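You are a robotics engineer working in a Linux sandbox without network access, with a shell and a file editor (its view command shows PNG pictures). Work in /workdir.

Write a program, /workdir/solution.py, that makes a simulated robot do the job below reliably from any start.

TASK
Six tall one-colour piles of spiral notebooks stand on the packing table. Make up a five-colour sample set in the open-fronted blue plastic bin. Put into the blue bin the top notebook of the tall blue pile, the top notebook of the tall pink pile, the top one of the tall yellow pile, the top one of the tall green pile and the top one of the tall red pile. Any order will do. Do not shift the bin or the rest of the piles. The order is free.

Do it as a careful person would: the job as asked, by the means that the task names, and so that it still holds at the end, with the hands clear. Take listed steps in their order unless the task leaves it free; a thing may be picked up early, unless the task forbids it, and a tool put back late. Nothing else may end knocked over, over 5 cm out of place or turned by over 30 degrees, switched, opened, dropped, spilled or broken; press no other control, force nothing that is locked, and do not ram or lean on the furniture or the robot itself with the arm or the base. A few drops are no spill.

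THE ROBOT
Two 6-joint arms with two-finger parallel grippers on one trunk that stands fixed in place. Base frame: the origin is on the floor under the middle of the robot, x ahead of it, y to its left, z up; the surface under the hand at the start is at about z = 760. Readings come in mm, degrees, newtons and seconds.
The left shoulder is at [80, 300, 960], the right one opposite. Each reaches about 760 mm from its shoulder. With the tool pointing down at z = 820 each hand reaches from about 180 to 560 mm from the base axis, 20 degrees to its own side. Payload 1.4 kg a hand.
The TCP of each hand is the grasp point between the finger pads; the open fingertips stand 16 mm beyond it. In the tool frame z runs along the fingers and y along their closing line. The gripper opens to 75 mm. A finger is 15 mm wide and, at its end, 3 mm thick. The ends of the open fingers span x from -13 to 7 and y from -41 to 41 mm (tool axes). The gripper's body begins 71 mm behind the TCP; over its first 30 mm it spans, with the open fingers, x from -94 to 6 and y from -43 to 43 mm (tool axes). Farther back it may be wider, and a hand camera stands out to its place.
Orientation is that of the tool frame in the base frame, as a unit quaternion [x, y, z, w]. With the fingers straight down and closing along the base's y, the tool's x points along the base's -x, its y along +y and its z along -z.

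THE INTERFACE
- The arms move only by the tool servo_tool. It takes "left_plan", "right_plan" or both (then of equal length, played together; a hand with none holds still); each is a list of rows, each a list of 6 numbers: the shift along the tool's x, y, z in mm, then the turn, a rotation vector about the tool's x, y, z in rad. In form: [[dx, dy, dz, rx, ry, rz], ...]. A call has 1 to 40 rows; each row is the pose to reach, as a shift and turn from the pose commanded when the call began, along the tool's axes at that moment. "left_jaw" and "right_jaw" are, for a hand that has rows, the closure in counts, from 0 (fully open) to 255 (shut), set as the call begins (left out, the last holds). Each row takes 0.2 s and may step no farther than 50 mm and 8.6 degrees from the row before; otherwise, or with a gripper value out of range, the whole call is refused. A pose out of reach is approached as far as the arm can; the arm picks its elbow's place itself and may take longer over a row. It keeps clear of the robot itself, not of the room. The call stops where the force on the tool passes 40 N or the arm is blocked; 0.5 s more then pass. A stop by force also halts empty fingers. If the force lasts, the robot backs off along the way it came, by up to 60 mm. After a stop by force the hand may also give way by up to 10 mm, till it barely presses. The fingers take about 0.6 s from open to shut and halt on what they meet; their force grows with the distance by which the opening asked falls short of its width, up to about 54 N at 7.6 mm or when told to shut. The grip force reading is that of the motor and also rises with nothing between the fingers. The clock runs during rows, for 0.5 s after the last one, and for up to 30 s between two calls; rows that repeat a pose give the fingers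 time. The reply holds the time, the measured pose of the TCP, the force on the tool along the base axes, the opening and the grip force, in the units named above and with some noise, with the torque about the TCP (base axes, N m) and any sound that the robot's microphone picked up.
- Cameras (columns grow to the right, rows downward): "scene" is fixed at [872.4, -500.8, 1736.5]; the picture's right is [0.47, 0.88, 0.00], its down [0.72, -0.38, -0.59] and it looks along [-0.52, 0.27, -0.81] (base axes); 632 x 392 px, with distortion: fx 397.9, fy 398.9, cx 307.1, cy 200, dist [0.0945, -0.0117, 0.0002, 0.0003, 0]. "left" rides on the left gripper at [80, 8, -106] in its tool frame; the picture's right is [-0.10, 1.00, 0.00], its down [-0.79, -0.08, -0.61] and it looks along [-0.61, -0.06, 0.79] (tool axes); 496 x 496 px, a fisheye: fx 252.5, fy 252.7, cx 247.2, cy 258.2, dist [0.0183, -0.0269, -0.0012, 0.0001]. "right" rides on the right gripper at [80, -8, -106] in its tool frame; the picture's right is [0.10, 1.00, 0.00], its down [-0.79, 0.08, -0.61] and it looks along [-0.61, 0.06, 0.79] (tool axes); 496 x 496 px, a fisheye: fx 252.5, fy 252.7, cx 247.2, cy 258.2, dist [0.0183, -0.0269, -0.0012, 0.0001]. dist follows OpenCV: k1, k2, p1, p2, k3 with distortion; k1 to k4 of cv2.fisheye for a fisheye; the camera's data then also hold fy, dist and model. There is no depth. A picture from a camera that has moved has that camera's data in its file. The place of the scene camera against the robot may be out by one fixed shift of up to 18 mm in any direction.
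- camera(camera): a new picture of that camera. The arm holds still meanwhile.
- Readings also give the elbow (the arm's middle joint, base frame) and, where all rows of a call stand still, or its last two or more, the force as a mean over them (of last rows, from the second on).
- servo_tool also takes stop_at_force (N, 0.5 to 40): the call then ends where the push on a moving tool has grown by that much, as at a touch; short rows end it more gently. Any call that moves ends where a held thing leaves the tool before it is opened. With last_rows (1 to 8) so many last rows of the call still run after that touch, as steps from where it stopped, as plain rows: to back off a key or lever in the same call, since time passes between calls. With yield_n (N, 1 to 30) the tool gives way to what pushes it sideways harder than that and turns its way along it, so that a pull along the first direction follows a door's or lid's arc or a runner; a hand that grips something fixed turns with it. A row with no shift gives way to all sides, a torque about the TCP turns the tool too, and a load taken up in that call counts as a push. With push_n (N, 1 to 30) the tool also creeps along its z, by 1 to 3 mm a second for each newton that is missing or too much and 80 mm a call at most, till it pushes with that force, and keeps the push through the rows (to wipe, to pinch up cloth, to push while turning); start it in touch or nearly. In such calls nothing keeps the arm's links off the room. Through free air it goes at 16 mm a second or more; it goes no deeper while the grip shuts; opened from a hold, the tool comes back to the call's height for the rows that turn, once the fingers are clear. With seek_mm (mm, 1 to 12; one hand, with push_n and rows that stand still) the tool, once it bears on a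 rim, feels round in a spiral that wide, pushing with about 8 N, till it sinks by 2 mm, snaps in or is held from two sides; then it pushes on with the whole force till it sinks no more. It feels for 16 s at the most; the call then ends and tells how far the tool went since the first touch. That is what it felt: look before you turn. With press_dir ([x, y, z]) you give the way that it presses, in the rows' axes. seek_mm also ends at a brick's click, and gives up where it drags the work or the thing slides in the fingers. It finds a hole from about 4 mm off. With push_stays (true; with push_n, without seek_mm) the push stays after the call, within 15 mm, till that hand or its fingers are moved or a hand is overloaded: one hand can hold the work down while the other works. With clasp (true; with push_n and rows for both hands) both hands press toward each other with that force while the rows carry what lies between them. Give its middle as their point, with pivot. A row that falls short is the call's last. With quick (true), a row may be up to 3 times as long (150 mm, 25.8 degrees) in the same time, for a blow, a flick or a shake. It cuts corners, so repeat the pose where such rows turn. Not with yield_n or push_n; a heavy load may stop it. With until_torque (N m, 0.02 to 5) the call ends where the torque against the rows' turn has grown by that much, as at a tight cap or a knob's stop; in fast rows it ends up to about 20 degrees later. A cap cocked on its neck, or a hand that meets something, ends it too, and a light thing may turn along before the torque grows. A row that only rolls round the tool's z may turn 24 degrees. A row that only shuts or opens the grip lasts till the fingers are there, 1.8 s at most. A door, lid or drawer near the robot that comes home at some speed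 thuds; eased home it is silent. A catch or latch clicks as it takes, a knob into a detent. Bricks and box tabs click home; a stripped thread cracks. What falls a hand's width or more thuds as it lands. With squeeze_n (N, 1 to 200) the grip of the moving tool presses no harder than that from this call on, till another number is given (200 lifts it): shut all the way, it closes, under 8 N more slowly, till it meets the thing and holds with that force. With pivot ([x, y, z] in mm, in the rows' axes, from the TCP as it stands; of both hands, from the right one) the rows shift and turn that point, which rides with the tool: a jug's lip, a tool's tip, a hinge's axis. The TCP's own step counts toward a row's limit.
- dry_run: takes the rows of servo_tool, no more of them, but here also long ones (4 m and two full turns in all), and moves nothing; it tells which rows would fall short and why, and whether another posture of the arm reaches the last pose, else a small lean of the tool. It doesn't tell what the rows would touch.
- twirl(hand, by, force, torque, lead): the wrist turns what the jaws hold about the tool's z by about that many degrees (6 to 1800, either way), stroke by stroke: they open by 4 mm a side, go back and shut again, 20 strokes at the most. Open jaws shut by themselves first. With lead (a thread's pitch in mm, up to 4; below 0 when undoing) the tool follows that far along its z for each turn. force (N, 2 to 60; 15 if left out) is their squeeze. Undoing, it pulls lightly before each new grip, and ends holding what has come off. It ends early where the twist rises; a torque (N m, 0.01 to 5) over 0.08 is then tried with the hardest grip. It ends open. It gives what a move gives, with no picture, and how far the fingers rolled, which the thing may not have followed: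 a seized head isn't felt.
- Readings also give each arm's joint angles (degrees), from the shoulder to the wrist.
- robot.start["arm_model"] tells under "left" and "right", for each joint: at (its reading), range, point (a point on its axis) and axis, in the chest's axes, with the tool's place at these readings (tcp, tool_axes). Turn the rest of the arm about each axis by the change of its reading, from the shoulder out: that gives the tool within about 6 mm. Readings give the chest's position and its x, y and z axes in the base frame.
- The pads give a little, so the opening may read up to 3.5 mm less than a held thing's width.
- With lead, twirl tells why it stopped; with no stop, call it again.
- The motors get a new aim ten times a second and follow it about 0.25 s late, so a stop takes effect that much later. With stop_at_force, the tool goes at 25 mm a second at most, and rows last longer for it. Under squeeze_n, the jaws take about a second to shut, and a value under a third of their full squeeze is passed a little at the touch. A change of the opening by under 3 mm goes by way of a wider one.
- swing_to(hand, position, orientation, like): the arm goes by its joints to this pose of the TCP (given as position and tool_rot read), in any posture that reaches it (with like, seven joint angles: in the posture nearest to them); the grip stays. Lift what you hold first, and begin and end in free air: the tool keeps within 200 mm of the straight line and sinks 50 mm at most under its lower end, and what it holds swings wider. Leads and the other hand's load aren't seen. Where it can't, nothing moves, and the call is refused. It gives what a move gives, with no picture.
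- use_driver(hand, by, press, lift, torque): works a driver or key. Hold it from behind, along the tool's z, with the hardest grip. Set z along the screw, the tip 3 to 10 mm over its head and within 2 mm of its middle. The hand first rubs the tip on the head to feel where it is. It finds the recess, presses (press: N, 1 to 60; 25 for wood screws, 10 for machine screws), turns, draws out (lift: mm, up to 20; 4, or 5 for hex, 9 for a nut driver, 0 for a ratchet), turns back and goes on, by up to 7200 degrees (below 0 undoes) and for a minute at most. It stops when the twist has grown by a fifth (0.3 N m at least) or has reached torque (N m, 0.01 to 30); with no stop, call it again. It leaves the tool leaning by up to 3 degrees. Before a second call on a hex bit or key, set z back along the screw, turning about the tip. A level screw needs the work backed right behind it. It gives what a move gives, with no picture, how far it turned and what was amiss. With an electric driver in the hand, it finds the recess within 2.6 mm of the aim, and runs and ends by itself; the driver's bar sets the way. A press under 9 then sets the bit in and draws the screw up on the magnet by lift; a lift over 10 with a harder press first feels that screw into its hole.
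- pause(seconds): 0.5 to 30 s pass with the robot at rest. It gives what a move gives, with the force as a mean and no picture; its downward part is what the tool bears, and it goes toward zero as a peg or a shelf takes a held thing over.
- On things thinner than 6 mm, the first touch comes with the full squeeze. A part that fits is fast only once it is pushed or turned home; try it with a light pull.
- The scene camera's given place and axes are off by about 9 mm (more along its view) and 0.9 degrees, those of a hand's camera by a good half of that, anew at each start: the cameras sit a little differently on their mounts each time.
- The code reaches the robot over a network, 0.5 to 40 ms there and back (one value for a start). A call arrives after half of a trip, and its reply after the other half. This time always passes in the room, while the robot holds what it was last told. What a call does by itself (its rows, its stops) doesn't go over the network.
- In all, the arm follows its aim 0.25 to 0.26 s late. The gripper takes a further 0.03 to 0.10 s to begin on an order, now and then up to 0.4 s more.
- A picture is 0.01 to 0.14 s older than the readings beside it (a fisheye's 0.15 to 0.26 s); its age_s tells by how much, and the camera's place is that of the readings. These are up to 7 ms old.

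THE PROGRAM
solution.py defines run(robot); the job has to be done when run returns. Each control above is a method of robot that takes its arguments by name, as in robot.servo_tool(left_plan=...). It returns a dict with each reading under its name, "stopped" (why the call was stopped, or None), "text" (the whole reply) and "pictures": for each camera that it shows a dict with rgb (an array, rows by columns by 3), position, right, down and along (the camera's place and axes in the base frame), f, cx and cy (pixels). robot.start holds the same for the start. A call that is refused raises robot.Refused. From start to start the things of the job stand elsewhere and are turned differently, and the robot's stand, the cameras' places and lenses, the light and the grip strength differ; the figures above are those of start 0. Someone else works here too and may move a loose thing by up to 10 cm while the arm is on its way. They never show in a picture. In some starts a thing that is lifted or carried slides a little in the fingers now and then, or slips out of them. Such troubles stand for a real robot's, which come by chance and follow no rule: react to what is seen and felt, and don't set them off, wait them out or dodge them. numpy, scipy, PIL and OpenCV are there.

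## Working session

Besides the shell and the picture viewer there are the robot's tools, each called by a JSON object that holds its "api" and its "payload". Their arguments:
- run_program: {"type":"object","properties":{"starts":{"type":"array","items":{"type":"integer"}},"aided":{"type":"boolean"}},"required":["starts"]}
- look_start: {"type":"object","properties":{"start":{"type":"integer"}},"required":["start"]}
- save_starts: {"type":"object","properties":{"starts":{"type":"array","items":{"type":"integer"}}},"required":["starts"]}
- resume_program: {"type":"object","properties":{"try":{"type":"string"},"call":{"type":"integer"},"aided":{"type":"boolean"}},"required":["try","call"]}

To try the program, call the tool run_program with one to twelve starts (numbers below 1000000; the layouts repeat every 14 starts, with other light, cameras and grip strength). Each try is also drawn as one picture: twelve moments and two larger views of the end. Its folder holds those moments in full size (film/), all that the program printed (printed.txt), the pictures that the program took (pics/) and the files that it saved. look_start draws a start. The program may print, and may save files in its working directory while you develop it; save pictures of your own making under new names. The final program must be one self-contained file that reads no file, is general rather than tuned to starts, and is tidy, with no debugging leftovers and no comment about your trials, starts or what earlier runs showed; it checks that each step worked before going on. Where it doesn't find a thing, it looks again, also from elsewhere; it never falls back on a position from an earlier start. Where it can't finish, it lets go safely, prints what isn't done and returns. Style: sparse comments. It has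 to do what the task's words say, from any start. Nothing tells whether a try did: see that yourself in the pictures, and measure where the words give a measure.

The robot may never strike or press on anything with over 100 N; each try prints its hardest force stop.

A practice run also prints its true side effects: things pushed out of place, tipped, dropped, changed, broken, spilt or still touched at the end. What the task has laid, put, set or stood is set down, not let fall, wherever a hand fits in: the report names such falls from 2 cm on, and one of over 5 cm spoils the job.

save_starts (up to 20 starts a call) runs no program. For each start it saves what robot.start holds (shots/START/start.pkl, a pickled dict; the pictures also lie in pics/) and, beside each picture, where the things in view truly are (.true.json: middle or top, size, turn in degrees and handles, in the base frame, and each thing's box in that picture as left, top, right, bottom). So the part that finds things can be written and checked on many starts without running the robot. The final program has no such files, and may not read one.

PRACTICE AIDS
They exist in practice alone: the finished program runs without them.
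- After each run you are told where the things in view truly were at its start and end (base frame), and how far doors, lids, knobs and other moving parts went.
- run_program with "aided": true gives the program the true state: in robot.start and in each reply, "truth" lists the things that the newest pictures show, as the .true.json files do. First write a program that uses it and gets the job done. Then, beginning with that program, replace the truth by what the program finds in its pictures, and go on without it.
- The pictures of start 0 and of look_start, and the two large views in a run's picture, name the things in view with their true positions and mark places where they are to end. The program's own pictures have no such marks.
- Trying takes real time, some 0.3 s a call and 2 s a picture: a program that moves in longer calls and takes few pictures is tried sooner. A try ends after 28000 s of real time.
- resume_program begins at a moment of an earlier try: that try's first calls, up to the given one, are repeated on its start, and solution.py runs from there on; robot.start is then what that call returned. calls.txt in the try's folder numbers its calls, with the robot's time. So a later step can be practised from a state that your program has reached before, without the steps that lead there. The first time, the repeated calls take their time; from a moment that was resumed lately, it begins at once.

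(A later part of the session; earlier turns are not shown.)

```bash
cd /workdir && sed -n 1,620p solution.py
```

```text
"""Pinches the top notebook of five piles by its overhanging end and lays each one into the blue bin."""
from collections import namedtuple
from contextlib import contextmanager
from itertools import cycle, islice, product

import cv2
import numpy as np
from scipy.optimize import least_squares
from scipy.spatial.transform import Rotation as Rot

AHEAD, LEFT, UP = np.eye(3)


def unit(v):
    return np.asarray(v, float) / np.linalg.norm(v)


def turn(axis, deg):
    return cv2.Rodrigues(unit(axis) * np.radians(deg))[0]


def cross(a, b):
    return np.array([a[1] * b[2] - a[2] * b[1], a[2] * b[0] - a[0] * b[2], a[0] * b[1] - a[1] * b[0]])


def pose(R, p):
    T = np.eye(4)
    T[:3, :3], T[:3, 3] = R, p
    return T


def shift(x=0.0, y=0.0, z=0.0):
    return pose(np.eye(3), [x, y, z])


def spin(axis, deg, about=(0.0, 0.0, 0.0)):
    R = turn(axis, deg)
    return pose(R, about - R @ about)


def inv(T):
    return pose(T[:3, :3].T, -T[:3, :3].T @ T[:3, 3])


def apply(T, pts):
    return np.asarray(pts, float) @ T[:3, :3].T + T[:3, 3]


def six(T):
    return np.r_[T[:3, 3], Rot.from_matrix(T[:3, :3]).as_rotvec()]


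def from_six(v):
    return pose(cv2.Rodrigues(np.array(v[3:], float))[0], v[:3])


def gap(A, B):
    d = six(inv(A) @ B)
    return np.linalg.norm(d[:3]), np.degrees(np.linalg.norm(d[3:]))


def between(A, B, share):
    return A @ from_six(six(inv(A) @ B) * share)


def heading_of(T):
    return np.degrees(np.arctan2(T[1, 0], T[0, 0]))


def levelled(T):
    return pose(turn(UP, heading_of(T)), T[:3, 3])


class Kinematics:
    """Joints as read, in degrees: yaw, upper arm, elbow, wrist pitch, wrist side, roll; `bias` makes them true."""
    UPPER, FORE, LINK, CRANK = 264.0, 252.2, 74.0, 13.8
    WRIST = np.array([-44.0, 0.0, -166.3])
    LOW = np.array([-140.0, -88, 20, -88, -88, -118])
    HIGH = np.array([140.0, 118, 175, 88, 88, 118])

    def __init__(self, side):
        self.foot = np.array([60.0, 300.0 if side == "left" else -300.0, 960.0])
        self.bias = np.zeros(6)

    def frames(self, q):
        q = q + self.bias
        yaw = turn(UP, q[0])
        out, normal = yaw[:, 0], yaw[:, 1]

        def along(deg):
            return out * np.sin(np.radians(deg)) + UP * np.cos(np.radians(deg))

        shoulder = self.foot + 20 * out
        elbow = shoulder + self.UPPER * along(q[1])
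        pitch = elbow + self.FORE * along(q[1] + q[2] - self.CRANK)
        link = along(q[1] + q[2] + q[3])
        wrist = pitch + self.LINK * link
        across = cross(normal, link)
        R = turn(across, q[4]) @ np.array([across, normal, link]).T @ turn(UP, q[5])
        return shoulder, elbow, pitch, wrist, across, pose(R, wrist - R @ self.WRIST)

    def forward(self, q):
        return self.frames(q)[-1]

    def inverse(self, T):
        R = T[:3, :3]
        w = apply(T, self.WRIST) - self.foot
        yaw = np.arctan2(w[1], w[0])
        out = np.array([np.cos(yaw), np.sin(yaw), 0.0])
        normal = cross(UP, out)
        total = np.arctan2(R[:, 2] @ out, R[2, 2]) % (2 * np.pi)
        link = out * np.sin(total) + UP * np.cos(total)
        side = -np.degrees(np.arcsin(np.clip(R[:, 2] @ normal, -1, 1)))
        across = cross(normal, link)
        roll = np.degrees(np.arctan2(-across @ R[:, 1], across @ R[:, 0]))
        d = w - 20 * out - self.LINK * link
        r = np.linalg.norm(d)
        c = np.clip((r * r - self.UPPER ** 2 - self.FORE ** 2) / (2 * self.UPPER * self.FORE), -1, 1)
        bend = np.arccos(c)
        upper = np.arctan2(d @ out, d[2]) - np.arctan2(self.FORE * np.sin(bend), self.UPPER + self.FORE * c)
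        upper, elbow = np.degrees(upper), np.degrees(bend) + self.CRANK
        return np.array([np.degrees(yaw), upper, elbow, np.degrees(total) - upper - elbow, side, roll]) - self.bias

    def margin(self, T):
        """Degrees left to the nearest joint limit or to the stretched elbow."""
        q = self.inverse(T)
        return min((q - self.LOW).min(), (self.HIGH - q).min(), q[2] + min(0, self.bias[2]) - self.CRANK - 15)


def reading(reply, side):
    return pose(Rot.from_quat(reply[side + "_tool_rot"]).as_matrix(), reply[side + "_position"])


class View:
    """One picture with its lens; `T` takes camera coordinates to the base frame."""

    def __init__(self, pic):
        self.rgb = np.ascontiguousarray(pic["rgb"])
        u, _, vt = np.linalg.svd(np.c_[pic["right"], pic["down"], pic["along"]])
        self.T = pose(u @ vt, pic["position"])
        self.f = np.array([pic["f"], pic.get("fy", pic["f"])])
        self.c = np.array([pic["cx"], pic["cy"]])
        self.dist = np.array(pic.get("dist", np.zeros(5)), float)
        self.fisheye = pic.get("model") == "fisheye"
        self.free = np.ones(self.rgb.shape[:2], np.float32)
        self.K = np.array([[self.f[0], 0, self.c[0]], [0, self.f[1], self.c[1]], [0, 0, 1]])

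    def pixels(self, p):
        """Pixels of points given in camera coordinates."""
        x, y, z = p[..., 0], p[..., 1], p[..., 2]
        k = self.dist
        if self.fisheye:
            r = np.maximum(np.hypot(x, y), 1e-9)
            t = np.arctan2(r, z)
            t2 = np.minimum(t * t, 2.0)
            s = t * (1 + t2 * (k[0] + t2 * (k[1] + t2 * (k[2] + t2 * k[3])))) / r
            return np.stack([x * s, y * s], -1) * self.f + self.c
        x, y = x / np.maximum(z, 1e-3), y / np.maximum(z, 1e-3)
        r2 = np.minimum(x * x + y * y, 2.0)
        s = 1 + r2 * (k[0] + r2 * (k[1] + r2 * k[4]))
        return np.stack([x * s + 2 * k[2] * x * y + k[3] * (r2 + 2 * x * x),
                         y * s + k[2] * (r2 + 2 * y * y) + 2 * k[3] * x * y], -1) * self.f + self.c

    def project(self, pts):
        return self.pixels(apply(inv(self.T), pts))

    def rays(self, uv):
        """Unit rays through pixels, in camera coordinates."""
        uv = np.asarray(uv, float).reshape(-1, 2)
        if self.fisheye:
            d = (uv - self.c) / self.f
            r = np.maximum(np.linalg.norm(d, axis=1), 1e-9)
            t = np.linspace(0, 1.4, 300)
            k = self.dist
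            t = np.interp(r, t * (1 + k[0] * t ** 2 + k[1] * t ** 4 + k[2] * t ** 6 + k[3] * t ** 8), t)
            return np.c_[d * (np.sin(t) / r)[:, None], np.cos(t)]
        d = np.c_[cv2.undistortPoints(uv[:, None], self.K, self.dist)[:, 0], np.ones(len(uv))]
        return d / np.linalg.norm(d, axis=1)[:, None]

    def on_level(self, uv, z):
        d = self.rays(uv) @ self.T[:3, :3].T
        return self.T[:3, 3] + d * ((z - self.T[2, 3]) / np.minimum(d[:, 2], -1e-3))[:, None]


def sample(image, uv):
    flat = uv.reshape(-1, uv.shape[-2], 2).astype(np.float32)
    return cv2.remap(image, flat, None, cv2.INTER_LINEAR).reshape(uv.shape[:-1] + image.shape[2:])


def blur(image, sigma):
    return cv2.GaussianBlur(image.astype(np.float32), (0, 0), sigma)


def masked_blur(image, mask, sigma):
    return blur(image * mask, sigma) / np.maximum(blur(mask, sigma), 1e-3)


def sharpened(image):
    return image.astype(np.float32) - blur(image, 4)


def gradients(image):
    return cv2.Sobel(image, -1, 1, 0) / 8, cv2.Sobel(image, -1, 0, 1) / 8


def off_hue(rgb, hue):
    """The degrees by which colours miss this hue, and their strength."""
    r, g, b = np.moveaxis(rgb, -1, 0)
    u, v = r - (g + b) / 2, 0.866 * (g - b)
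    return np.abs((np.degrees(np.arctan2(v, u)) - hue + 180) % 360 - 180), np.hypot(u, v)


def tint(view, hue, core, rim):
    """How strongly each pixel shows this hue: fully within `core` degrees, not at all past `rim`."""
    off, strength = off_hue(blur(view.rgb, 0.5), hue)
    return (strength * np.clip((rim - off) / (rim - core), 0, 1)).astype(np.float32)


def along_lines(lines, spacing):
    points, directions = [], []
    for a, b in np.array(lines, float):
        n = max(2, int(np.linalg.norm(b - a) / spacing))
        points.append(a + (b - a) * ((np.arange(n) + 0.5) / n)[:, None])
        directions.append(np.tile(unit(b - a), (n, 1)))
    return np.vstack(points), np.vstack(directions)


def with_normals(view, T, points, directions):
    """Pixels and image normals of edge points; T takes them to camera coordinates."""
    uv = view.pixels(apply(T, points))
    t = view.pixels(apply(T, points + directions)) - uv
    return uv, t[:, ::-1] * [1, -1] / np.maximum(np.linalg.norm(t, axis=1, keepdims=True), 1e-9)


def flow(view, T, points):
    """Pixel motion of points for each mm and degree that their frame T moves."""
    base = view.pixels(apply(T, points))
    steps = np.diag([1, 1, 1] + [np.radians(1)] * 3) * 0.1
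    return np.stack([(view.pixels(apply(T @ from_six(s), points)) - base) * 10 for s in steps], -1)


def moved(T, step):
    return T @ from_six(np.r_[step[:3], np.radians(step[3:])])


def offset(A, B):
    d = six(inv(A) @ B)
    return np.r_[d[:3], np.degrees(d[3:])]


def solve_step(J, residual, weight, drift, spread):
    """One Gauss-Newton step with a prior; `drift` is how far the pose has left the prior."""
    stiff = 1 / np.square(spread)
    H = (J.T * weight) @ J + np.diag(stiff)
    return np.linalg.solve(H, (J.T * weight) @ residual - stiff * drift)


def misfit(seen, drawn, use, gain, tolerance):
    """The drawn image's slope, its error and a weight that falls for outliers, at the pixels in use."""
    slope = np.stack([g[use] for g in gradients(drawn.astype(np.float32))], 1) / gain
    error = (seen - drawn)[use] / gain
    return slope, error, 1 / (1 + (error / tolerance) ** 2)


def nearest_edge(response, uv, normals, reach):
    """Signed distance to the best edge along each normal, and its strength."""
    o = np.arange(-reach, reach + 0.01, 0.25)
    r = response(uv[:, None] + o[:, None] * normals[:, None], normals[:, None])
    j = (r * np.exp(-0.5 * (o / reach) ** 2)).argmax(1)
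    return o[j], r[np.arange(len(j)), j] * (np.abs(o[j]) < reach)


class HandCamera:
    """Keeps the camera's true place on the gripper, found from the outline of the open fingers."""
    OUTER = [(4.7, 40.3, 16), (5.3, 44.6, -11.2), (6.3, 59.9, -51)]
    PAD_NEAR = [(4.3, 37.5, 16), (5.9, 40.6, -56)]
    PAD_FAR = [(-10.1, 37.4, 10.5), (-49.4, 39.8, -34.2)]

    def __init__(self, picture, tool):
        self.given = inv(tool) @ View(picture).T
        self.mount = self.given
        self.edges = []
        lines = np.array([self.OUTER[:2], self.OUTER[1:], self.PAD_NEAR, self.PAD_FAR])
        self.points, self.directions = along_lines(np.r_[lines, lines * [1, -1, 1]], 3.0)

    def response(self, uv, n):
        each = [np.linalg.norm(sample(gx, uv) * n[..., :1] + sample(gy, uv) * n[..., 1:], axis=-1)
                for gx, gy in self.edges]
        return np.mean(np.sqrt(np.minimum(each, 1.0)), 0) ** 2

    def calibrate(self, view):
        self.edges.append(gradients(blur(np.sqrt(view.rgb + 8.0), 1.0)))
        T0 = inv(self.given)
        _, n = with_normals(view, T0, self.points, self.directions)
        grid = np.mgrid[-13.5:14:1.5, -13.5:14:1.5, -30:31:2.0].reshape(3, -1).T
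        uv = view.pixels(apply(T0, self.points) + grid[:, None])
        T = shift(*grid[np.sqrt(self.response(uv, n[None])).mean(1).argmax()]) @ T0
        for reach in (4, 3, 2, 2, 2, 2):
            uv, n = with_normals(view, T, self.points, self.directions)
            miss, strength = nearest_edge(self.response, uv, n, reach)
            weight = np.minimum(strength / 0.3, 1) ** 2 / (1 + (miss / 0.8) ** 2)
            J = np.einsum("ni,nij->nj", n, flow(view, T, self.points))
            T = moved(T, solve_step(J, miss, weight, offset(T0, T), [8, 8, 8, 0.3, 0.3, 0.3]))
        self.mount = inv(T)

    def view(self, picture, tool, opening):
        view = View(picture)
        if opening > 74 and len(self.edges) < 5:
            self.calibrate(view)
        view.T = tool @ self.mount
        y, seen = opening / 2, inv(self.mount)
        finger = np.array([(5, y - 1, 17), (5, y + 4, 17), (-10, y - 1, 12), (-65, y, -55), (7, y + 28, -58),
                           (7, y, -64), (-20, y + 28, -101)])
        body = np.array([(7, s * 62, z) for s in (-1, 1) for z in (-62, -85, -125)] + [(7, 0, -62), (0, 0, -150)])
        pinched = np.array([(30, 6, 0), (30, -6, 0), (-70, 6, 0), (-70, -6, 0), (70, 9, 135), (70, -9, 135)])
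        hidden = np.zeros(view.rgb.shape[:2], np.uint8)
        for part in [finger, finger * [1, -1, 1], body] + [pinched] * (opening < 2 * THICK):
            cv2.fillConvexPoly(hidden, cv2.convexHull(view.pixels(apply(seen, part)).astype(np.int32)), 1)
        rows, columns = np.indices(hidden.shape)
        hidden[np.hypot(columns - view.c[0], rows - view.c[1]) > 1.07 * view.f[0]] = 1
        view.free = 1.0 - cv2.dilate(hidden, np.ones((5, 5), np.uint8)).astype(np.float32)
        return view


# A notebook's frame: x from the label end to the far end, y away from the spiral, origin on the cover.
BOOK_LOW, BOOK_HIGH = np.array([-62.5, -35.0, -8.0]), np.array([62.5, 41.0, 0.0])
LENGTH, THICK = 125.0, 8.0
HUES = {"blue": (196, 16, 26), "pink": (325, 17, 26), "yellow": (53, 9, 20), "green": (134, 18, 45),
        "red": (5, 14, 22)}
DARK_HUES = {"blue": 209, "pink": 334, "yellow": 50, "green": 140, "red": 0, "purple": 290}


def cover_colour(view, book):
    """Names a cover's colour by its darkest spots, whose hue glare does not shift."""
    uv = view.project(apply(book, np.mgrid[-59:60:2.0, -24:38:2.0, 0:1].reshape(3, -1).T))[None]
    spots = sample(view.rgb, uv)[sample(view.free, uv) > 0.5].astype(float)
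    dark = np.median(spots[np.argsort(spots.sum(1))[:len(spots) // 10]], 0)
    return min(DARK_HUES, key=lambda colour: off_hue(dark, DARK_HUES[colour])[0])


def cover_print():
    """A cover at 4 px a mm in three layers: the card, the teeth at its ends and the label. Rows run along y."""
    card, teeth, label = np.ones((304, 500), np.float32), *np.zeros((2, 304, 500), np.float32)

    def px(x, y):
        return int(round(4 * (x + 62.5))), int(round(4 * (y + 35)))

    for y, end in product(np.arange(-35, 40, 7.6), (-1, 1)):
        cv2.fillConvexPoly(teeth, np.array([px(62.5 * end, y), px(54.5 * end, y + 3.8), px(62.5 * end, y + 7.6)]), 1)
    for x in np.arange(-56.5, 58, 6.27):
        cv2.circle(card, px(x, -30.7), 5, 0.05, -1)
        cv2.line(card, px(x, -30.7), px(x + 1, -35), 0.15, 4)
    cv2.rectangle(label, px(-26, -18), px(0, 31), 1, 3)
    cv2.rectangle(label, px(-21.8, -11), px(-13.2, 23.5), 0.5, -1)
    cv2.rectangle(label, px(-7.6, -13), px(-4.6, 25.5), 0.3, -1)
    return blur(np.dstack([card, teeth * card, label]), 1.5)


COVER = cover_print()


def usual_mix(colour):
    """How much of its hue each layer of a cover adds in ordinary light."""
    return np.array([1, -0.2, -0.2 if colour == "yellow" else -0.8], np.float32)


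def ink_mix(colour):
    """How much brighter than the card each layer is; unlike the hue, this keeps its sign in glare."""
    return np.array([0, -1.0, -0.8] if colour == "yellow" else [0, -0.5, 1.0], np.float32)


def fit_notebook(view, colour, guess, spread, scales=(2.0, 1.6, 1.2, 0.8)):
    """Aligns a drawn notebook's outline and print with the picture; gives its pose and the agreement (0 to 1)."""
    camera, (hue, core, rim) = inv(view.T), HUES[colour]
    corners = np.array([(x, y, 0) for x in (-62.5, 0, 62.5) for y in (-35, 41)])
    uv = view.project(apply(guess, corners))
    zoom = min(1.0, np.ptp(uv, axis=0).max() / 110)
    low = np.maximum(uv.min(0) - 26 * zoom, 0).astype(int)
    high = np.minimum(uv.max(0) + 26 * zoom, view.rgb.shape[1::-1]).astype(int)
    if (high - low).min() < 16 or np.ptp(uv, axis=0).max() > 330:
        return guess, 0.0
    window = np.s_[low[1]:high[1], low[0]:high[0]]
    seen, free = tint(view, hue, core + 7, rim + 7)[window], view.free[window]
    bright = np.log(view.rgb[window].mean(-1) + 20)
    fine = np.stack(np.meshgrid(*[np.arange(a, b, 0.5) - 0.25 for a, b in zip(low, high)]), -1)
    rays = view.rays(fine).reshape(fine.shape[:2] + (3,)).astype(np.float32)

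    def halve(image):
        return cv2.resize(image.astype(np.float32), seen.shape[::-1], interpolation=cv2.INTER_AREA)

    def draw(T):
        eye = inv(camera @ T).astype(np.float32)
        d = rays @ eye[:3, :3].T + 1e-9
        a, b = (BOOK_LOW - eye[:3, 3]).astype(np.float32) / d, (BOOK_HIGH - eye[:3, 3]).astype(np.float32) / d
        enter, leave = np.minimum(a, b).max(-1), np.maximum(a, b).min(-1)
        hit = (enter < leave) & (enter > 0)
        spot = np.clip(eye[:3, 3] + d * np.where(hit, enter, np.abs(b[..., 2]))[..., None], BOOK_LOW, BOOK_HIGH)
        cover = hit & (spot[..., 2] > -0.01)
        layers = halve(cover[..., None] * sample(COVER, np.clip(4 * (spot - BOOK_LOW)[..., :2] - 0.5, 0, [499, 303])))
        return layers @ usual_mix(colour), layers, halve(hit), halve(spot)

    def centred(T):
        shade, layers, solid, spot = draw(T)
        pad, match = int(24 * zoom), 0
        whole = cv2.dilate((solid > 0.5).astype(np.uint8), np.ones((3, 3), np.uint8)) * free
        label = (layers[..., 0] > 0.95) * (np.abs(spot[..., :2] - [-13, 6]) < [19, 29]).all(-1) * free
        for image, drawn, mask, share in ((seen, shade, whole, 1.0),
                                          (sharpened(bright), sharpened(layers @ ink_mix(colour)), label, 0.5)):
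            wide = np.pad(blur(image, 1.2), pad, mode="edge")
            alike = cv2.matchTemplate(wide, blur(drawn, 1.2), cv2.TM_CCOEFF_NORMED, mask=mask)
            match = match + share * np.where(np.abs(alike) <= 1, alike, 0)
        row, column = np.unravel_index(match.argmax(), match.shape)
        J = flow(view, camera @ T, corners)[..., :3].mean(0)
        return T @ shift(*np.linalg.pinv(J) @ [column - pad, row - pad])

    T = centred(guess) if scales[0] > 1.5 else guess
    past_spiral = (inv(guess) @ view.T)[1, 3] < -35
    for scale in scales:
        sigma = max(0.7, scale * zoom)
        target = blur(seen, np.sqrt(sigma ** 2 - 0.4))
        for _ in range(4):
            shade, layers, solid, spot = draw(T)
            distance = cv2.distanceTransform((solid < 0.5).astype(np.uint8), cv2.DIST_L2, 3)
            use = (distance < 1 + sigma) & (free > 0.5)
            inner = blur((layers[..., 0] > 0.95) * (spot[..., 1] > -26) * free, 1.2) > 0.9
            if inner.sum() < 100:
                return T, 0.0
            outside = (distance > 1.5 * sigma) * free
            behind = np.minimum(masked_blur(seen, outside, 2 * sigma), np.median(seen[shade > 0.5])) * (1 - solid)
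            u, v = spot[..., 0] / 60, spot[..., 1] / 40
            wired = past_spiral * layers[..., 0] * np.clip((-29.5 - spot[..., 1]) / 1.5, 0, 1)
            light = [shade, solid, layers[..., 1], layers[..., 2], shade * u, shade * v]
            if scale < 1.5:
                light += [shade * u * u, shade * u * v, shade * v * v, wired, wired * u]
            light = [blur(k, sigma) for k in light]
            A, rest = np.stack([k[use] for k in light], 1), (target - blur(behind, sigma))[use]
            damping = np.diag(np.r_[1e-3, len(A) * np.array([0.02, 0.004, 0.001]), np.ones(len(light) - 4)])
            gain = np.linalg.solve(A.T @ A + damping, A.T @ rest)
            if gain[0] < 12:
                return T, 0.0
            model = sum(g * k for g, k in zip(gain, light)) + blur(behind, sigma)
            ink, drawn = (masked_blur(k, inner, sigma) - masked_blur(k, inner, 3 * sigma)
                          for k in (bright, blur(layers @ ink_mix(colour), 0.6)))
            contrast = ink[inner].std() / max(drawn[inner].std(), 1e-6) + 1e-9
            tolerance, emphasis = (0.35, 1.5) if scale > 1.5 else (0.15, 2.2)
            misfits = [misfit(target, model, use, gain[0], tolerance),
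                       misfit(ink, contrast * drawn, inner, contrast / emphasis, 0.25 * emphasis)]
            slope, error, weight = map(np.concatenate, zip(*misfits))
            J = -np.einsum("ni,nij->nj", slope, flow(view, camera @ T, np.r_[spot[use], spot[inner]]))
            T = moved(T, 1.3 * solve_step(J, error, weight / (0.3 * sigma) ** 2, offset(guess, T), spread))
    detail = [(k - blur(k, 4 * sigma))[use] for k in (target, model)]
    outline, printed = np.nan_to_num([np.corrcoef(*detail)[0, 1], np.corrcoef(ink[inner], drawn[inner])[0, 1]])
    return T, float((outline + printed) / 2 * min(1.0, 1.3 * (solid * free).sum() / solid.sum()))


def notebook_places(view, colour, centre, radius, heights, headings, count):
    """The likeliest level poses of a cover, from the picture laid flat at each height."""
    step, size = 2.5, int(2 * (radius + 85) / 2.5)
    art = blur(np.pad(cv2.resize(COVER @ usual_mix(colour), (50, 30), interpolation=cv2.INTER_AREA), 3), 0.8)
    seen = tint(view, *HUES[colour]) * view.free
    grid = (np.indices((size, size))[::-1].transpose(1, 2, 0) - (size - 1) / 2) * step
    found = []
    for heading, z in product(headings, heights):
        T = pose(turn(UP, heading), [centre[0], centre[1], z])
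        flat = blur(sample(seen, view.project(apply(T, np.dstack([grid, 0 * grid[..., 0]])))), 0.8)
        match = cv2.matchTemplate(flat, art, cv2.TM_CCOEFF_NORMED)
        match *= np.clip(cv2.matchTemplate(flat, art, cv2.TM_CCORR) / art.sum() / 70, 0, 1)
        peaks = (match == cv2.dilate(match, np.ones((9, 9), np.uint8))) & (match > 0.3)
        for row, column in np.argwhere(peaks):
            x, y = grid[row, column] + (np.array(art.shape[::-1]) - 1) / 2 * step
            found.append((match[row, column], T @ shift(x, y - 3, 0)))
    best = []
    for score, T in sorted(found, key=lambda f: -f[0]):
        if all(gap(T, other)[0] > 14 or gap(T, other)[1] > 25 for _, other in best):
            best.append((score, T))
            if len(best) == count:
                break
    return best


# The bin's frame: x from the open front to the back wall, origin under the middle of its floor.
BIN_LONG, BIN_WIDE, BIN_TALL, BIN_LIP, BIN_FLOOR = 116.5, 73.5, 125.0, 65.0, 4.0
BIN_HUE, BENCH = (224, 9, 17), 760.0


def bin_walls():
    a, b, h = BIN_LONG, BIN_WIDE, BIN_TALL
    walls = [[(-a, s * b, 0), (a, s * b, 0), (a, s * b, h), (-a, s * b, h)] for s in (-1, 1)]
    walls += [[(x, -b, 0), (x, b, 0), (x, b, z), (x, -b, z)] for x, z in ((a, h), (-a, BIN_LIP))]
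    return np.array(walls + [[(-a, -b, 0), (a, -b, 0), (a, b, 0), (-a, b, 0)]], float)


def bin_outline(view, T):
    walls = bin_walls()
    t = np.linspace(0, 1, 8, endpoint=False)[:, None]
    rims = walls[:, :, None] + (np.roll(walls, -1, 1) - walls)[:, :, None] * t
    mask = np.zeros(view.rgb.shape[:2], np.uint8)
    for rim in view.project(apply(T, rims.reshape(len(walls), -1, 3))):
        cv2.fillPoly(mask, [np.round(np.clip(rim, -2000, 2000) * 8).astype(np.int32)], 1, shift=3)
    return mask.astype(np.float32)


def bin_colours(view):
    """How much each pixel looks like the bin's plastic, and how much like a coloured cover."""
    bright = blur(view.rgb, 0.5).max(-1) + 25
    blue = np.clip((tint(view, *BIN_HUE) / bright - 0.07) / 0.18, 0, 1)
    disc = cv2.getStructuringElement(cv2.MORPH_ELLIPSE, (11, 11) if view.fisheye else (3, 3))
    blue = cv2.morphologyEx(blue.astype(np.float32), cv2.MORPH_CLOSE, disc)
    cover = np.clip((tint(view, 0, 180, 181) / bright - 0.2) / 0.15, 0, 1) * (1 - blue)
    return blue, cover.astype(np.float32)


def bin_agreement(view, blue, cover, T):
    """Share of the drawn bin that is blue, less the share of its surround that is blue too."""
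    mask = bin_outline(view, T)
    width = 2 * int(np.sqrt(mask.sum()) / 14) + 3
    ring = (cv2.dilate(mask, np.ones((width, width), np.uint8)) - mask) * view.free
    mask *= view.free * (1 - 0.8 * cover)
    if mask.sum() < 400:
        return 0.0
    return float((blue * mask).sum() / mask.sum() - (blue * ring).sum() / max(ring.sum(), 1))


def fit_bin(view, blue, guess, spread, reaches):
    """Draws the bin's outline onto the blue in the picture; gives its pose and the share of outline met."""
    walls = bin_walls()[:4]
    points, directions = along_lines([(w[i - 1], w[i]) for w in walls for i in range(4)], 5.0)
    points[:, 2] -= BIN_TALL / 2
    gx, gy = gradients(blur(blue, 1.0))
    clear = cv2.erode(view.free, np.ones((5, 5), np.uint8), borderValue=0)
    up, camera = shift(0, 0, BIN_TALL / 2), inv(view.T)
    T, met = guess @ up, 0.0

    def response(uv, n):
        return -(sample(gx, uv) * n[..., 0] + sample(gy, uv) * n[..., 1]) * sample(clear, uv)

    for reach in reaches:
        mask = bin_outline(view, T @ inv(up))
        uv, n = with_normals(view, camera @ T, points, directions)
        outward = sample(mask, uv - 2.5 * n) - sample(mask, uv + 2.5 * n)
        use = (np.abs(outward) > 0.8) & (sample(clear, uv) > 0.99)
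        if use.sum() < 20:
            return guess, 0.0
        n = n[use] * np.sign(outward[use])[:, None]
        miss, strength = nearest_edge(response, uv[use], n, reach)
        weight = np.clip(strength / 0.15, 0, 1) / (1 + (miss / max(1.0, reach / 2.5)) ** 2) / max(2.0, reach / 2) ** 2
        J = np.einsum("ni,nij->nj", n, flow(view, camera @ T, points[use]))
        T = moved(T, solve_step(J, miss, weight, offset(guess @ up, T), spread))
        met = np.mean((strength > 0.06) & (np.abs(miss) < 2))
    return T @ inv(up), float(met)


def best_bin(view, guesses, spread, rough=(24, 18, 12, 8, 5, 4, 3, 3)):
    """Fits the bin from each guess; gives the best pose and its score (0 to 1)."""
    blue, cover = bin_colours(view)
    best = None, 0.0
    for guess in guesses:
        T, _ = fit_bin(view, blue, guess, spread, rough)
        T, met = fit_bin(view, blue, T, spread, (8, 5, 4, 3, 3))
        score = np.sqrt(met) * bin_agreement(view, blue, cover, T)
        if score > best[1]:
            best = T, score
    return best


def blue_spots(view):
    """Where on the bench the largest blue patches of a picture would stand."""
    blue = (bin_colours(view)[0] * view.free > 0.5).astype(np.uint8)
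    solid = cv2.dilate(cv2.morphologyEx(blue, cv2.MORPH_OPEN, np.ones((3, 3), np.uint8)), np.ones((7, 7), np.uint8))
    _, _, stats, middles = cv2.connectedComponentsWithStats(solid)
    largest = [i for i in 1 + np.argsort(-stats[1:, cv2.CC_STAT_AREA])[:3] if stats[i, cv2.CC_STAT_AREA] > 800]
    return [view.on_level(middles[i], BENCH + BIN_TALL / 2)[0] * [1, 1, 0] + BENCH * UP for i in largest]


def area_in_bin(view, colour, bin_):
    """Square centimetres of this cover colour that show within the bin."""
    grid = np.mgrid[-110:111:4.0, -68:69:4.0, 25:26].reshape(3, -1).T
    uv = view.project(apply(bin_, grid))[None]
    strength = tint(view, *HUES[colour]) / (blur(view.rgb, 0.5).max(-1) + 25)
    return 0.16 * float((sample(strength * view.free, uv) > 0.33).sum())


PINCH_DEPTH, FINGER_TRAVEL, LAYER = 15.5, 33.5, 10.0
NEAR_EDGE, FAR_END = np.array([-62.5, 0.0, -THICK]), np.array([62.5, 0.0, -THICK / 2])
BOOK_BALLS = np.array([(x, y, -4, 5) for x in (-58, -20, 20, 58) for y in (-37, 0, 37)], float)
CHEST = (np.eye(4), np.array([-150.0, -420, 0]), np.array([175.0, 420, 885]))
TABLES = (np.eye(4), np.array([0.0, -1500, 0]), np.array([1500.0, 1500, 825]))

# side: 1 with the camera away from the spiral; pitch: fingers against the cover; skew: fingers within its plane.
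Grasp = namedtuple("Grasp", "side pitch skew")
# way: 1 with the foot toward the bin's back wall; swerve: off the bin's axis; face: 1 with the cover up.
Lean = namedtuple("Lean", "way swerve pitch face")
Pick = namedtuple("Pick", "above before edge under shut lifted away")
Place = namedtuple("Place", "hover low down deepest loose lay out lying")


def hand_balls(opening):
    y = opening / 2
    finger = [(4, y + 2, 13, 3), (-10, y + 2, 13, 3), (1, y + 4, -5, 5), (-25, y + 4, -5, 5), (-1, y + 8, -25, 8),
              (-44, y + 8, -25, 8), (-1, y + 13, -42, 8), (-66, y + 13, -42, 8)]
    finger = np.array(finger + [(x, y + 21, z, 6) for x in (-88, -44, 1) for z in (-56, -68)])
    body = [(x, v, z, 8) for x in (-86, -44, -2) for v in (-37, 37) for z in (-79, -97)]
    behind = [(-44, 0, -115, 37), (-44, 0, -166, 42), (80, 0, -106, 26), (48, 0, -122, 15), (15, 0, -135, 15)]
    return np.vstack([finger, finger * [1, -1, 1, 1], body, behind])


OPEN_HAND, SHUT_HAND = hand_balls(75), hand_balls(THICK)


def carried(T, balls):
    return np.column_stack([apply(T, balls[:, :3]), balls[:, 3]])


def loaded_hand(grip):
    return np.vstack([SHUT_HAND, carried(inv(grip), BOOK_BALLS)])


def clearance(balls, boxes):
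    """The least distance in mm from any ball (x, y, z, radius) to any box."""
    least = np.inf
```

```bash
cd /workdir && sed -n 620,980p solution.py
```

```text
    least = np.inf
    for frame, low, high in boxes:
        p = apply(inv(frame), balls[:, :3])
        d = np.maximum(low - p, p - high)
        least = min(least, (np.linalg.norm(np.maximum(d, 0), axis=1) + np.minimum(d.max(1), 0) - balls[:, 3]).min())
    return least


def room(kin, tools, balls, boxes):
    """The clearance of the hand and wrist over these tool poses."""
    every = []
    for T in tools:
        _, elbow, pitch, wrist, across, _ = kin.frames(kin.inverse(T))
        joints = [pitch, 0.75 * pitch + 0.25 * elbow, wrist - 35 * across, wrist - 70 * across]
        every += [carried(T, balls), np.column_stack([joints, [42, 38, 38, 38]])]
    return clearance(np.vstack(every), boxes)


def bin_block(bin_, spare):
    return bin_, np.array([-118 - spare, -75 - spare, -50]), np.array([118 + spare, 75 + spare, BIN_TALL])


def bin_sides(bin_):
    spans = [((-118, 69.5, -50), (150, 130, BIN_TALL)), ((-118, -130, -50), (150, -69.5, BIN_TALL)),
             ((111, -75, -50), (170, 75, BIN_TALL)), ((99, -75, 105), (170, 75, BIN_TALL)),
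             ((-135, -75, -50), (-110, 75, BIN_LIP))]
    return [(bin_, np.array(low), np.array(high)) for low, high in spans]


def pile_boxes(books):
    """Keep-out boxes for the piles and for whatever stands beyond the ends of their row."""
    books = [levelled(T) for T in books]
    if not books:
        return [(np.eye(4), np.array([0.0, -1500, 0]), np.array([1500.0, 1500, 940]))]
    boxes = [(T, np.array([-62.5, -45, -300]), np.array([100, 55, 2])) for T in books]
    order = sorted(books, key=lambda T: apply(inv(books[0]), T[:3, 3])[1])
    for T, s in ((order[0], -1), (order[-1], 1)):
        for near, beside, top in ((-55, 75, 30), (-165, 185, 30)):
            ends = sorted([s * beside, s * 600])
            boxes.append((T, np.array([near, ends[0], -300]), np.array([200, ends[1], top])))
    return boxes


def hold(grasp):
    """The tool in the frame of the notebook that it holds."""
    R = turn(UP, grasp.skew) @ np.array([grasp.side * LEFT, grasp.side * UP, AHEAD]).T
    lead = max(R[0] @ corner for corner in ((6, 0, 16), (-10, 0, 16)))
    at_edge = np.array([-62.5, 4 + 20 * grasp.side, -THICK / 2])
    return pose(R, at_edge + R[:, 2] * (PINCH_DEPTH - lead) / R[0, 2])


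def pick_poses(book, grasp):
    """The lower finger goes under the overhang, tips the notebook up about its far edge and pinches it."""
    tipped, grip = spin(LEFT, grasp.pitch, NEAR_EDGE), hold(grasp)
    under = shift(0, 0, -8) @ tipped @ shift(0, 0, FINGER_TRAVEL) @ grip
    raised = np.radians(grasp.pitch + 4)
    shut = shift(LENGTH * (1 - np.cos(raised)), 0, LENGTH * np.sin(raised)) @ tipped @ grip
    return Pick(*[book @ T for T in (shift(-50, 0, 85) @ under, shift(-38, 0, 0) @ under, shift(-20, 0, 0) @ under,
                                     under, shut, shift(-8, 0, 22) @ shut, shift(-60, 0, 55) @ shut)])


def pick_cost(kin, book, grasp, boxes):
    poses = pick_poses(book, grasp)
    reach = min(kin.margin(T) for T in poses)
    if reach < 3:
        return np.inf
    space = min(room(kin, [poses.above, poses.before], OPEN_HAND, boxes),
                room(kin, [poses.under], OPEN_HAND[OPEN_HAND[:, 2] < -20], boxes))
    return np.inf if space < 0 else 0.5 * max(0, 12 - reach) + 0.4 * max(0, 15 - space)


def place_poses(kin, bin_, stack, grip, lean, boxes):
    """Stands the notebook on its far end in the bin, then lets its near end down on the lower finger.

    `stack` holds the notebooks that lie there, in the bin's frame. Gives the poses and a cost.
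    """
    flip = spin(AHEAD, 0 if lean.face > 0 else 180)
    ends = [lean.way * T[0, 3] + 62.5 for T in stack]
    ahead = min([90 - 0.7 * abs(lean.swerve)] + [end - 12 for end in ends[-1:] if end > 70])
    level, lowest = (BIN_FLOOR + LAYER * sum(end + doubt > ahead for end in ends) for doubt in (10, -10))
    lying = shift(lean.way * (ahead - 62.5), 0, level) @ spin(UP, (0 if lean.way > 0 else 180) + lean.swerve)
    foot = bin_ @ lying @ shift(62.5, 0, 0)

    def leaning(pitch, height):
        return foot @ shift(0, 0, height + 4) @ spin(LEFT, pitch) @ flip @ shift(*-FAR_END) @ grip

    def centring(T, limit):
        return bin_[:3, 1] * np.clip(-apply(inv(bin_) @ T, [-44, 0, -61])[1], -limit, limit)

    aside = centring(leaning(lean.pitch, 0), 12 * max(0, 1 - abs(lean.swerve) / 15))
    down, low = shift(*aside) @ leaning(lean.pitch, 0), shift(*aside / 2) @ leaning(lean.pitch, 35)
    deepest = shift(*bin_[:3, 2] * (lowest - level - 6)) @ down
    reach = min(kin.margin(down), kin.margin(low))
    if reach < 3:
        return None, np.inf
    hovers = [shift(*-15 * foot[:3, 0]) @ leaning(lean.pitch - flatter, BIN_TALL - level + 22)
              for flatter in (0, 8, 16, 24, 32)]
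    hover = max(hovers, key=lambda T: min(kin.margin(T), 12))
    entry = [between(hover, low, share) for share in (0, 0.25, 0.5, 0.75, 1)] + [down]
    reach = min(reach, *[kin.margin(T) for T in entry[:4]])
    if reach < 3:
        return None, np.inf
    axis, _, normal = (foot @ spin(LEFT, lean.pitch))[:3, :3].T
    loose = shift(*8 * axis + centring(down, 8)) @ down
    boxes = boxes + bin_sides(bin_)
    space = min(room(kin, entry, loaded_hand(grip), boxes),
                room(kin, [loose], OPEN_HAND, boxes) - 3)
    if space < 4:
        return None, np.inf

    def near_end(pitch):
        return (foot @ spin(LEFT, pitch))[:3, 0] * -LENGTH

    lay, out, drop = [], [shift(*-38 * axis) @ loose], near_end(lean.pitch - 15)[2]
    for pitch in np.arange(lean.pitch - 20, 7, -5):
        end = near_end(pitch)
        overlap = np.clip((end[2] - 14) / -axis[2], 8, 22)
        T = shift(*end - near_end(lean.pitch) + FINGER_TRAVEL * normal + (overlap - PINCH_DEPTH) * axis) @ down
        T = shift(*centring(T, 14)) @ T
        free = shift(*-(overlap + 14) * axis) @ T
        risen = shift(0, 0, max(10, bin_[2, 3] + BIN_TALL + 15 - free[2, 3])) @ free
        if min(kin.margin(P) for P in (T, free, risen)) < 2 or room(kin, [T, free, risen], OPEN_HAND, boxes) < 13:
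            break
        lay, out, drop = lay + [T], [free, risen], end[2]
    cost = 0.5 * max(0, 12 - reach) + 0.6 * max(0, 14 - space) + 0.06 * drop + 0.1 * (level - lowest)
    lying = shift(*aside @ bin_[:3, :3]) @ lying @ shift(0, 0, 6) @ flip @ shift(0, 0, 4)
    return Place(hover, low, down, deepest, loose, lay, out + [hover], lying), cost


GRASPS = sorted(((side < 0) + 0.2 * abs(pitch - 25) + 0.15 * abs(skew) + 0.003 * skew ** 2, Grasp(side, pitch, skew))
                for side, pitch, skew in product((1, -1), (15, 20, 25, 30, 35), (0, 10, -10, 20, -20, 30, -30)))
LEANS = sorted((0.15 * abs(swerve) + 0.06 * abs(pitch - 58) + 3 * (face < 0), Lean(way, swerve, pitch, face))
               for way, swerve, pitch, face in product((1, -1), (0, 8, -8, 16, -16, 24, -24),
                                                       (42, 50, 58, 66, 74), (1, -1)))


def best_place(kin, bin_, stack, grip, boxes, limit=np.inf):
    best = None, None, limit
    for base, lean in LEANS:
        if base >= best[2]:
            break
        poses, cost = place_poses(kin, bin_, stack, grip, lean, boxes)
        if base + cost < best[2]:
            best = lean, poses, base + cost
    return best


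def route(kin, start, goal, balls, boxes):
    """A path through joint space, arched as much as it takes to stay clear."""
    needed = min(25, room(kin, [kin.forward(start), kin.forward(goal)], balls, boxes) - 2)
    for arch in (0, 5, 10, 16, 24, 32):
        def joints(share):
            q = start + (goal - start) * share + np.sin(np.pi * share) * np.array([0, -arch, 0, 0, 0, 0])
            return np.clip(q, kin.LOW, kin.HIGH)

        path = [kin.forward(joints(share)) for share in np.linspace(0, 1, 25)]
        if room(kin, path, balls, boxes) >= needed:
            steps = np.array([gap(A, B) for A, B in zip(path, path[1:])]).max(0)
            rows = int(np.ceil(1.5 * 24 * max(steps[0] / 40, steps[1] / 7))) + 1
            t = np.arange(1, rows + 1) / rows
            return [joints(share) for share in t * t * (3 - 2 * t)]
    return None


class Setback(Exception):
    """A step did not work out."""


class Arm:
    """Follows the commanded joints (`aim`) and the measured ones (`joints`); soft joints keep the two apart."""

    def __init__(self, robot, side):
        self.robot, self.side = robot, side
        self.motors, self.kin = Kinematics(side), Kinematics(side)
        self.read(robot.start)
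        self.aim, self.sag = self.joints, np.zeros(6)
        self.camera = HandCamera(robot.start["pictures"][side], self.now)
        self.camera.view(robot.start["pictures"][side], self.now, self.opening)
        self.sightings, self.way_out = [], []
        self.load, self.way_in = None, None

    @property
    def now(self):
        return self.kin.forward(self.joints)

    @property
    def lag(self):
        return self.aim - self.joints

    @property
    def friction(self):
        """Degrees by which each joint trails its aim while it turns, on top of its sag."""
        reach = np.linalg.norm((self.now[:3, 3] - self.kin.foot)[:2])
        return np.array([0.17, 0.2 + 0.001 * reach, 0.3, 0.25, 0.15, 0.2])

    @property
    def rest(self):
        return self.kin.forward(np.array([30 if self.side == "left" else -30, -5, 95, 60, 0, 0]))

    def lookout(self, yaw):
        return self.kin.forward(np.array([yaw if self.side == "left" else -yaw, 0, 82, 82, 0, 0]))

    def read(self, reply):
        self.joints = self.motors.inverse(reading(reply, self.side))
        self.opening = reply[self.side + "_finger_gap"]

    def play(self, path, jaw=None):
        for first in range(0, len(path), 40):
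            part = np.clip(path[first:first + 40], Kinematics.LOW + 0.5, Kinematics.HIGH - 0.5)
            start, before = inv(self.motors.forward(self.aim)), self.joints
            last_step = part[-1] - np.vstack([self.aim, part])[-3:][0]
            rows = [six(start @ self.motors.forward(q)).tolist() for q in part]
            order = {self.side + "_plan": rows} | ({} if jaw is None else {self.side + "_jaw": jaw})
            try:
                reply = self.robot.servo_tool(**order)
            except self.robot.Refused as refusal:
                raise Setback(f"the {self.side} arm refused a move: {refusal}") from None
            self.read(reply)
            self.aim = self.joints if reply["stopped"] else part[-1]
            turned = self.joints - before
            self.sag = np.where((np.abs(turned) > 0.3) & (turned * last_step > 0),
                                self.lag - self.friction * np.sign(turned),
                                np.clip(self.sag, self.lag - self.friction, self.lag + self.friction))
            if reply["stopped"]:
                raise Setback(f"the {self.side} arm {reply['stopped']}")
            if self.load is not None and jaw is None and not self.holds():
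                self.load = None
                raise Setback("the notebook has left the fingers")

    def grip(self, jaw, rows=4):
        self.play([self.aim] * rows, jaw)

    def holds(self):
        return 5 < self.opening < 12

    def glide(self, *goals, step=20.0, lag=None, jaw=None):
        """Straight lines through the goals, with the aim ahead of each joint by as much as it will trail."""
        lag = self.lag if lag is None else lag
        q, friction, path = self.aim - lag, self.friction, []
        for start, goal in zip((self.kin.forward(q),) + goals, goals):
            far, angle = gap(start, goal)
            rows = int(max(far / step, angle / 5)) + 1
            for row in range(1, rows + 1):
                change = self.kin.inverse(between(start, goal, row / rows)) - q
                lag = lag + (self.sag + friction * np.sign(change) - lag) * (1 - np.exp(-np.abs(change) / 0.2))
                q = q + change
                path.append(q + lag)
        self.play(path + path[-1:], jaw)

    def settle(self, goal, within, step=20.0, tries=4):
        for _ in range(tries):
            if max(gap(self.now, goal)) < within:
                return
            self.glide(goal, step=step)
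        if gap(self.now, goal)[0] > within + 5:
            raise Setback(f"the {self.side} arm does not get where it should")

    def travel(self, goal, boxes):
        self.withdraw()
        balls = OPEN_HAND if self.load is None else loaded_hand(self.load)
        for rise in (0, 30, 40):
            if rise:
                self.glide(shift(0, 0, rise) @ self.now)
            path = route(self.kin, self.joints, self.kin.inverse(goal), balls, boxes)
            if path is not None:
                return self.play(np.array(path + path[-1:]) + self.lag)
        raise Setback(f"the {self.side} arm has no clear way")

    def withdraw(self):
        """Leaves a tight spot by the way laid out for that, and opens a hand that holds nothing."""
        way, self.way_out = self.way_out, []
        if not self.holds():
            self.load = None
        if way:
            self.glide(*way, step=15)
        if self.load is None and self.opening < 70:
            self.grip(0)

    def look(self):
        picture = self.robot.camera(camera=self.side)["pictures"][self.side]
        self.joints = self.motors.inverse(View(picture).T @ inv(self.camera.given))
        return self.camera.view(picture, self.now, self.opening)

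    def learn(self, seen, expected, spread):
        """Refits the joints' bias to things seen where they are roughly known; gives `seen` under the new bias."""
        relative = inv(self.now) @ seen
        self.sightings.append((self.joints, relative, expected, spread))

        def misses(bias):
            each = [offset(known, self.motors.forward(q + bias) @ T) / s for q, T, known, s in self.sightings]
            return np.concatenate(each + [bias / 3])

        self.kin.bias = least_squares(misses, self.kin.bias, bounds=(-8, 8), loss="soft_l1").x
        return self.now @ relative


PILE_TOP = 912.0
TRIES, LIFTS = 3, 4


def side_by_side(A, B):
    x, y, _ = apply(inv(A), B[:3, 3])
    return 70 < abs(y) < 560 and abs(x) < 25 + 0.12 * abs(y) and gap(levelled(A), levelled(B))[1] < 21


def find_piles(view):
    """The top notebook of each pile in a wide view; those that stand in one row count more."""
    found = {c: notebook_places(view, c, (550, 0), 700, [PILE_TOP], range(-90, 91, 10), 3) for c in HUES}

    def merit(colour, score, T):
        beside = [max([s for s, other in found[c] if side_by_side(T, other)], default=0) for c in HUES if c != colour]
        return score + 0.3 * sum(beside)

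    best = {c: max([(merit(c, s, T), T) for s, T in found[c]], key=lambda f: f[0], default=(0, None)) for c in HUES}
    return {c: T for c, (score, T) in best.items() if score > 1.0}


def notebook_near(view, colour, guess, radius):
    """The best fit within this radius, from one start after another until a fit is beyond doubt."""
    def starts():
        headings = heading_of(guess) + np.array([-10, 0, 10])
        for rise in (0, -10, 10, -20, 20, -32, 32):
            for _, T in notebook_places(view, colour, guess[:2, 3], radius, [guess[2, 3] + rise], headings, 1):
                yield T
        for x, y in product((0, -18, 18), repeat=2):
            yield guess @ shift(x, y)

    best = guess, 0.0
    for start in starts():
        T, score = fit_notebook(view, colour, start, [30, 30, 30, 5, 5, 10])
        if score < 0.35 or cover_colour(view, T) != colour:
            continue
        T, score = fit_notebook(view, colour, T, [30, 30, 30, 5, 5, 10], scales=(1.4, 1.1, 0.8))
        score -= 0.02 * max(0, gap(T, levelled(T))[1] - 7) + 0.01 * max(0, abs(T[2, 3] - PILE_TOP) - 35)
        best = max(best, (T, score), key=lambda fit: fit[1])
        if best[1] > 0.72:
            break
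    return best


def standing(bin_):
    return pose(turn(UP, heading_of(bin_)), [bin_[0, 3], bin_[1, 3], BENCH])


def bin_near(view, guess, radius, spread):
    """The bin within this radius; it counts as unmoved unless another place fits clearly better."""
    steps = np.arange(-radius, radius + 1, 45)
    T, score = best_bin(view, [guess @ shift(x, y) for x in steps for y in steps], spread)
    if radius and T is not None:
        T, score = best_bin(view, [standing(T) @ spin(UP, deg) for deg in (-12, 0, 12)], spread)
    unmoved = best_bin(view, [guess], [3, 3, 2, 0.5, 0.5, 1], rough=())
    return unmoved if unmoved[1] > max(0.6, score - 0.08) else (T, score)


def bin_anywhere(view, books):
    """The best bin in a wide view; blue things out of reach, among the piles or half out of sight don't count."""
    def possible(point, spare):
        within = np.hypot(point[0] - 80, abs(point[1]) - 300) < 720 + spare
        return within and (not books or clearance(np.r_[point, 70][None], pile_boxes(books.values())) > -spare)

    def in_sight(T):
```

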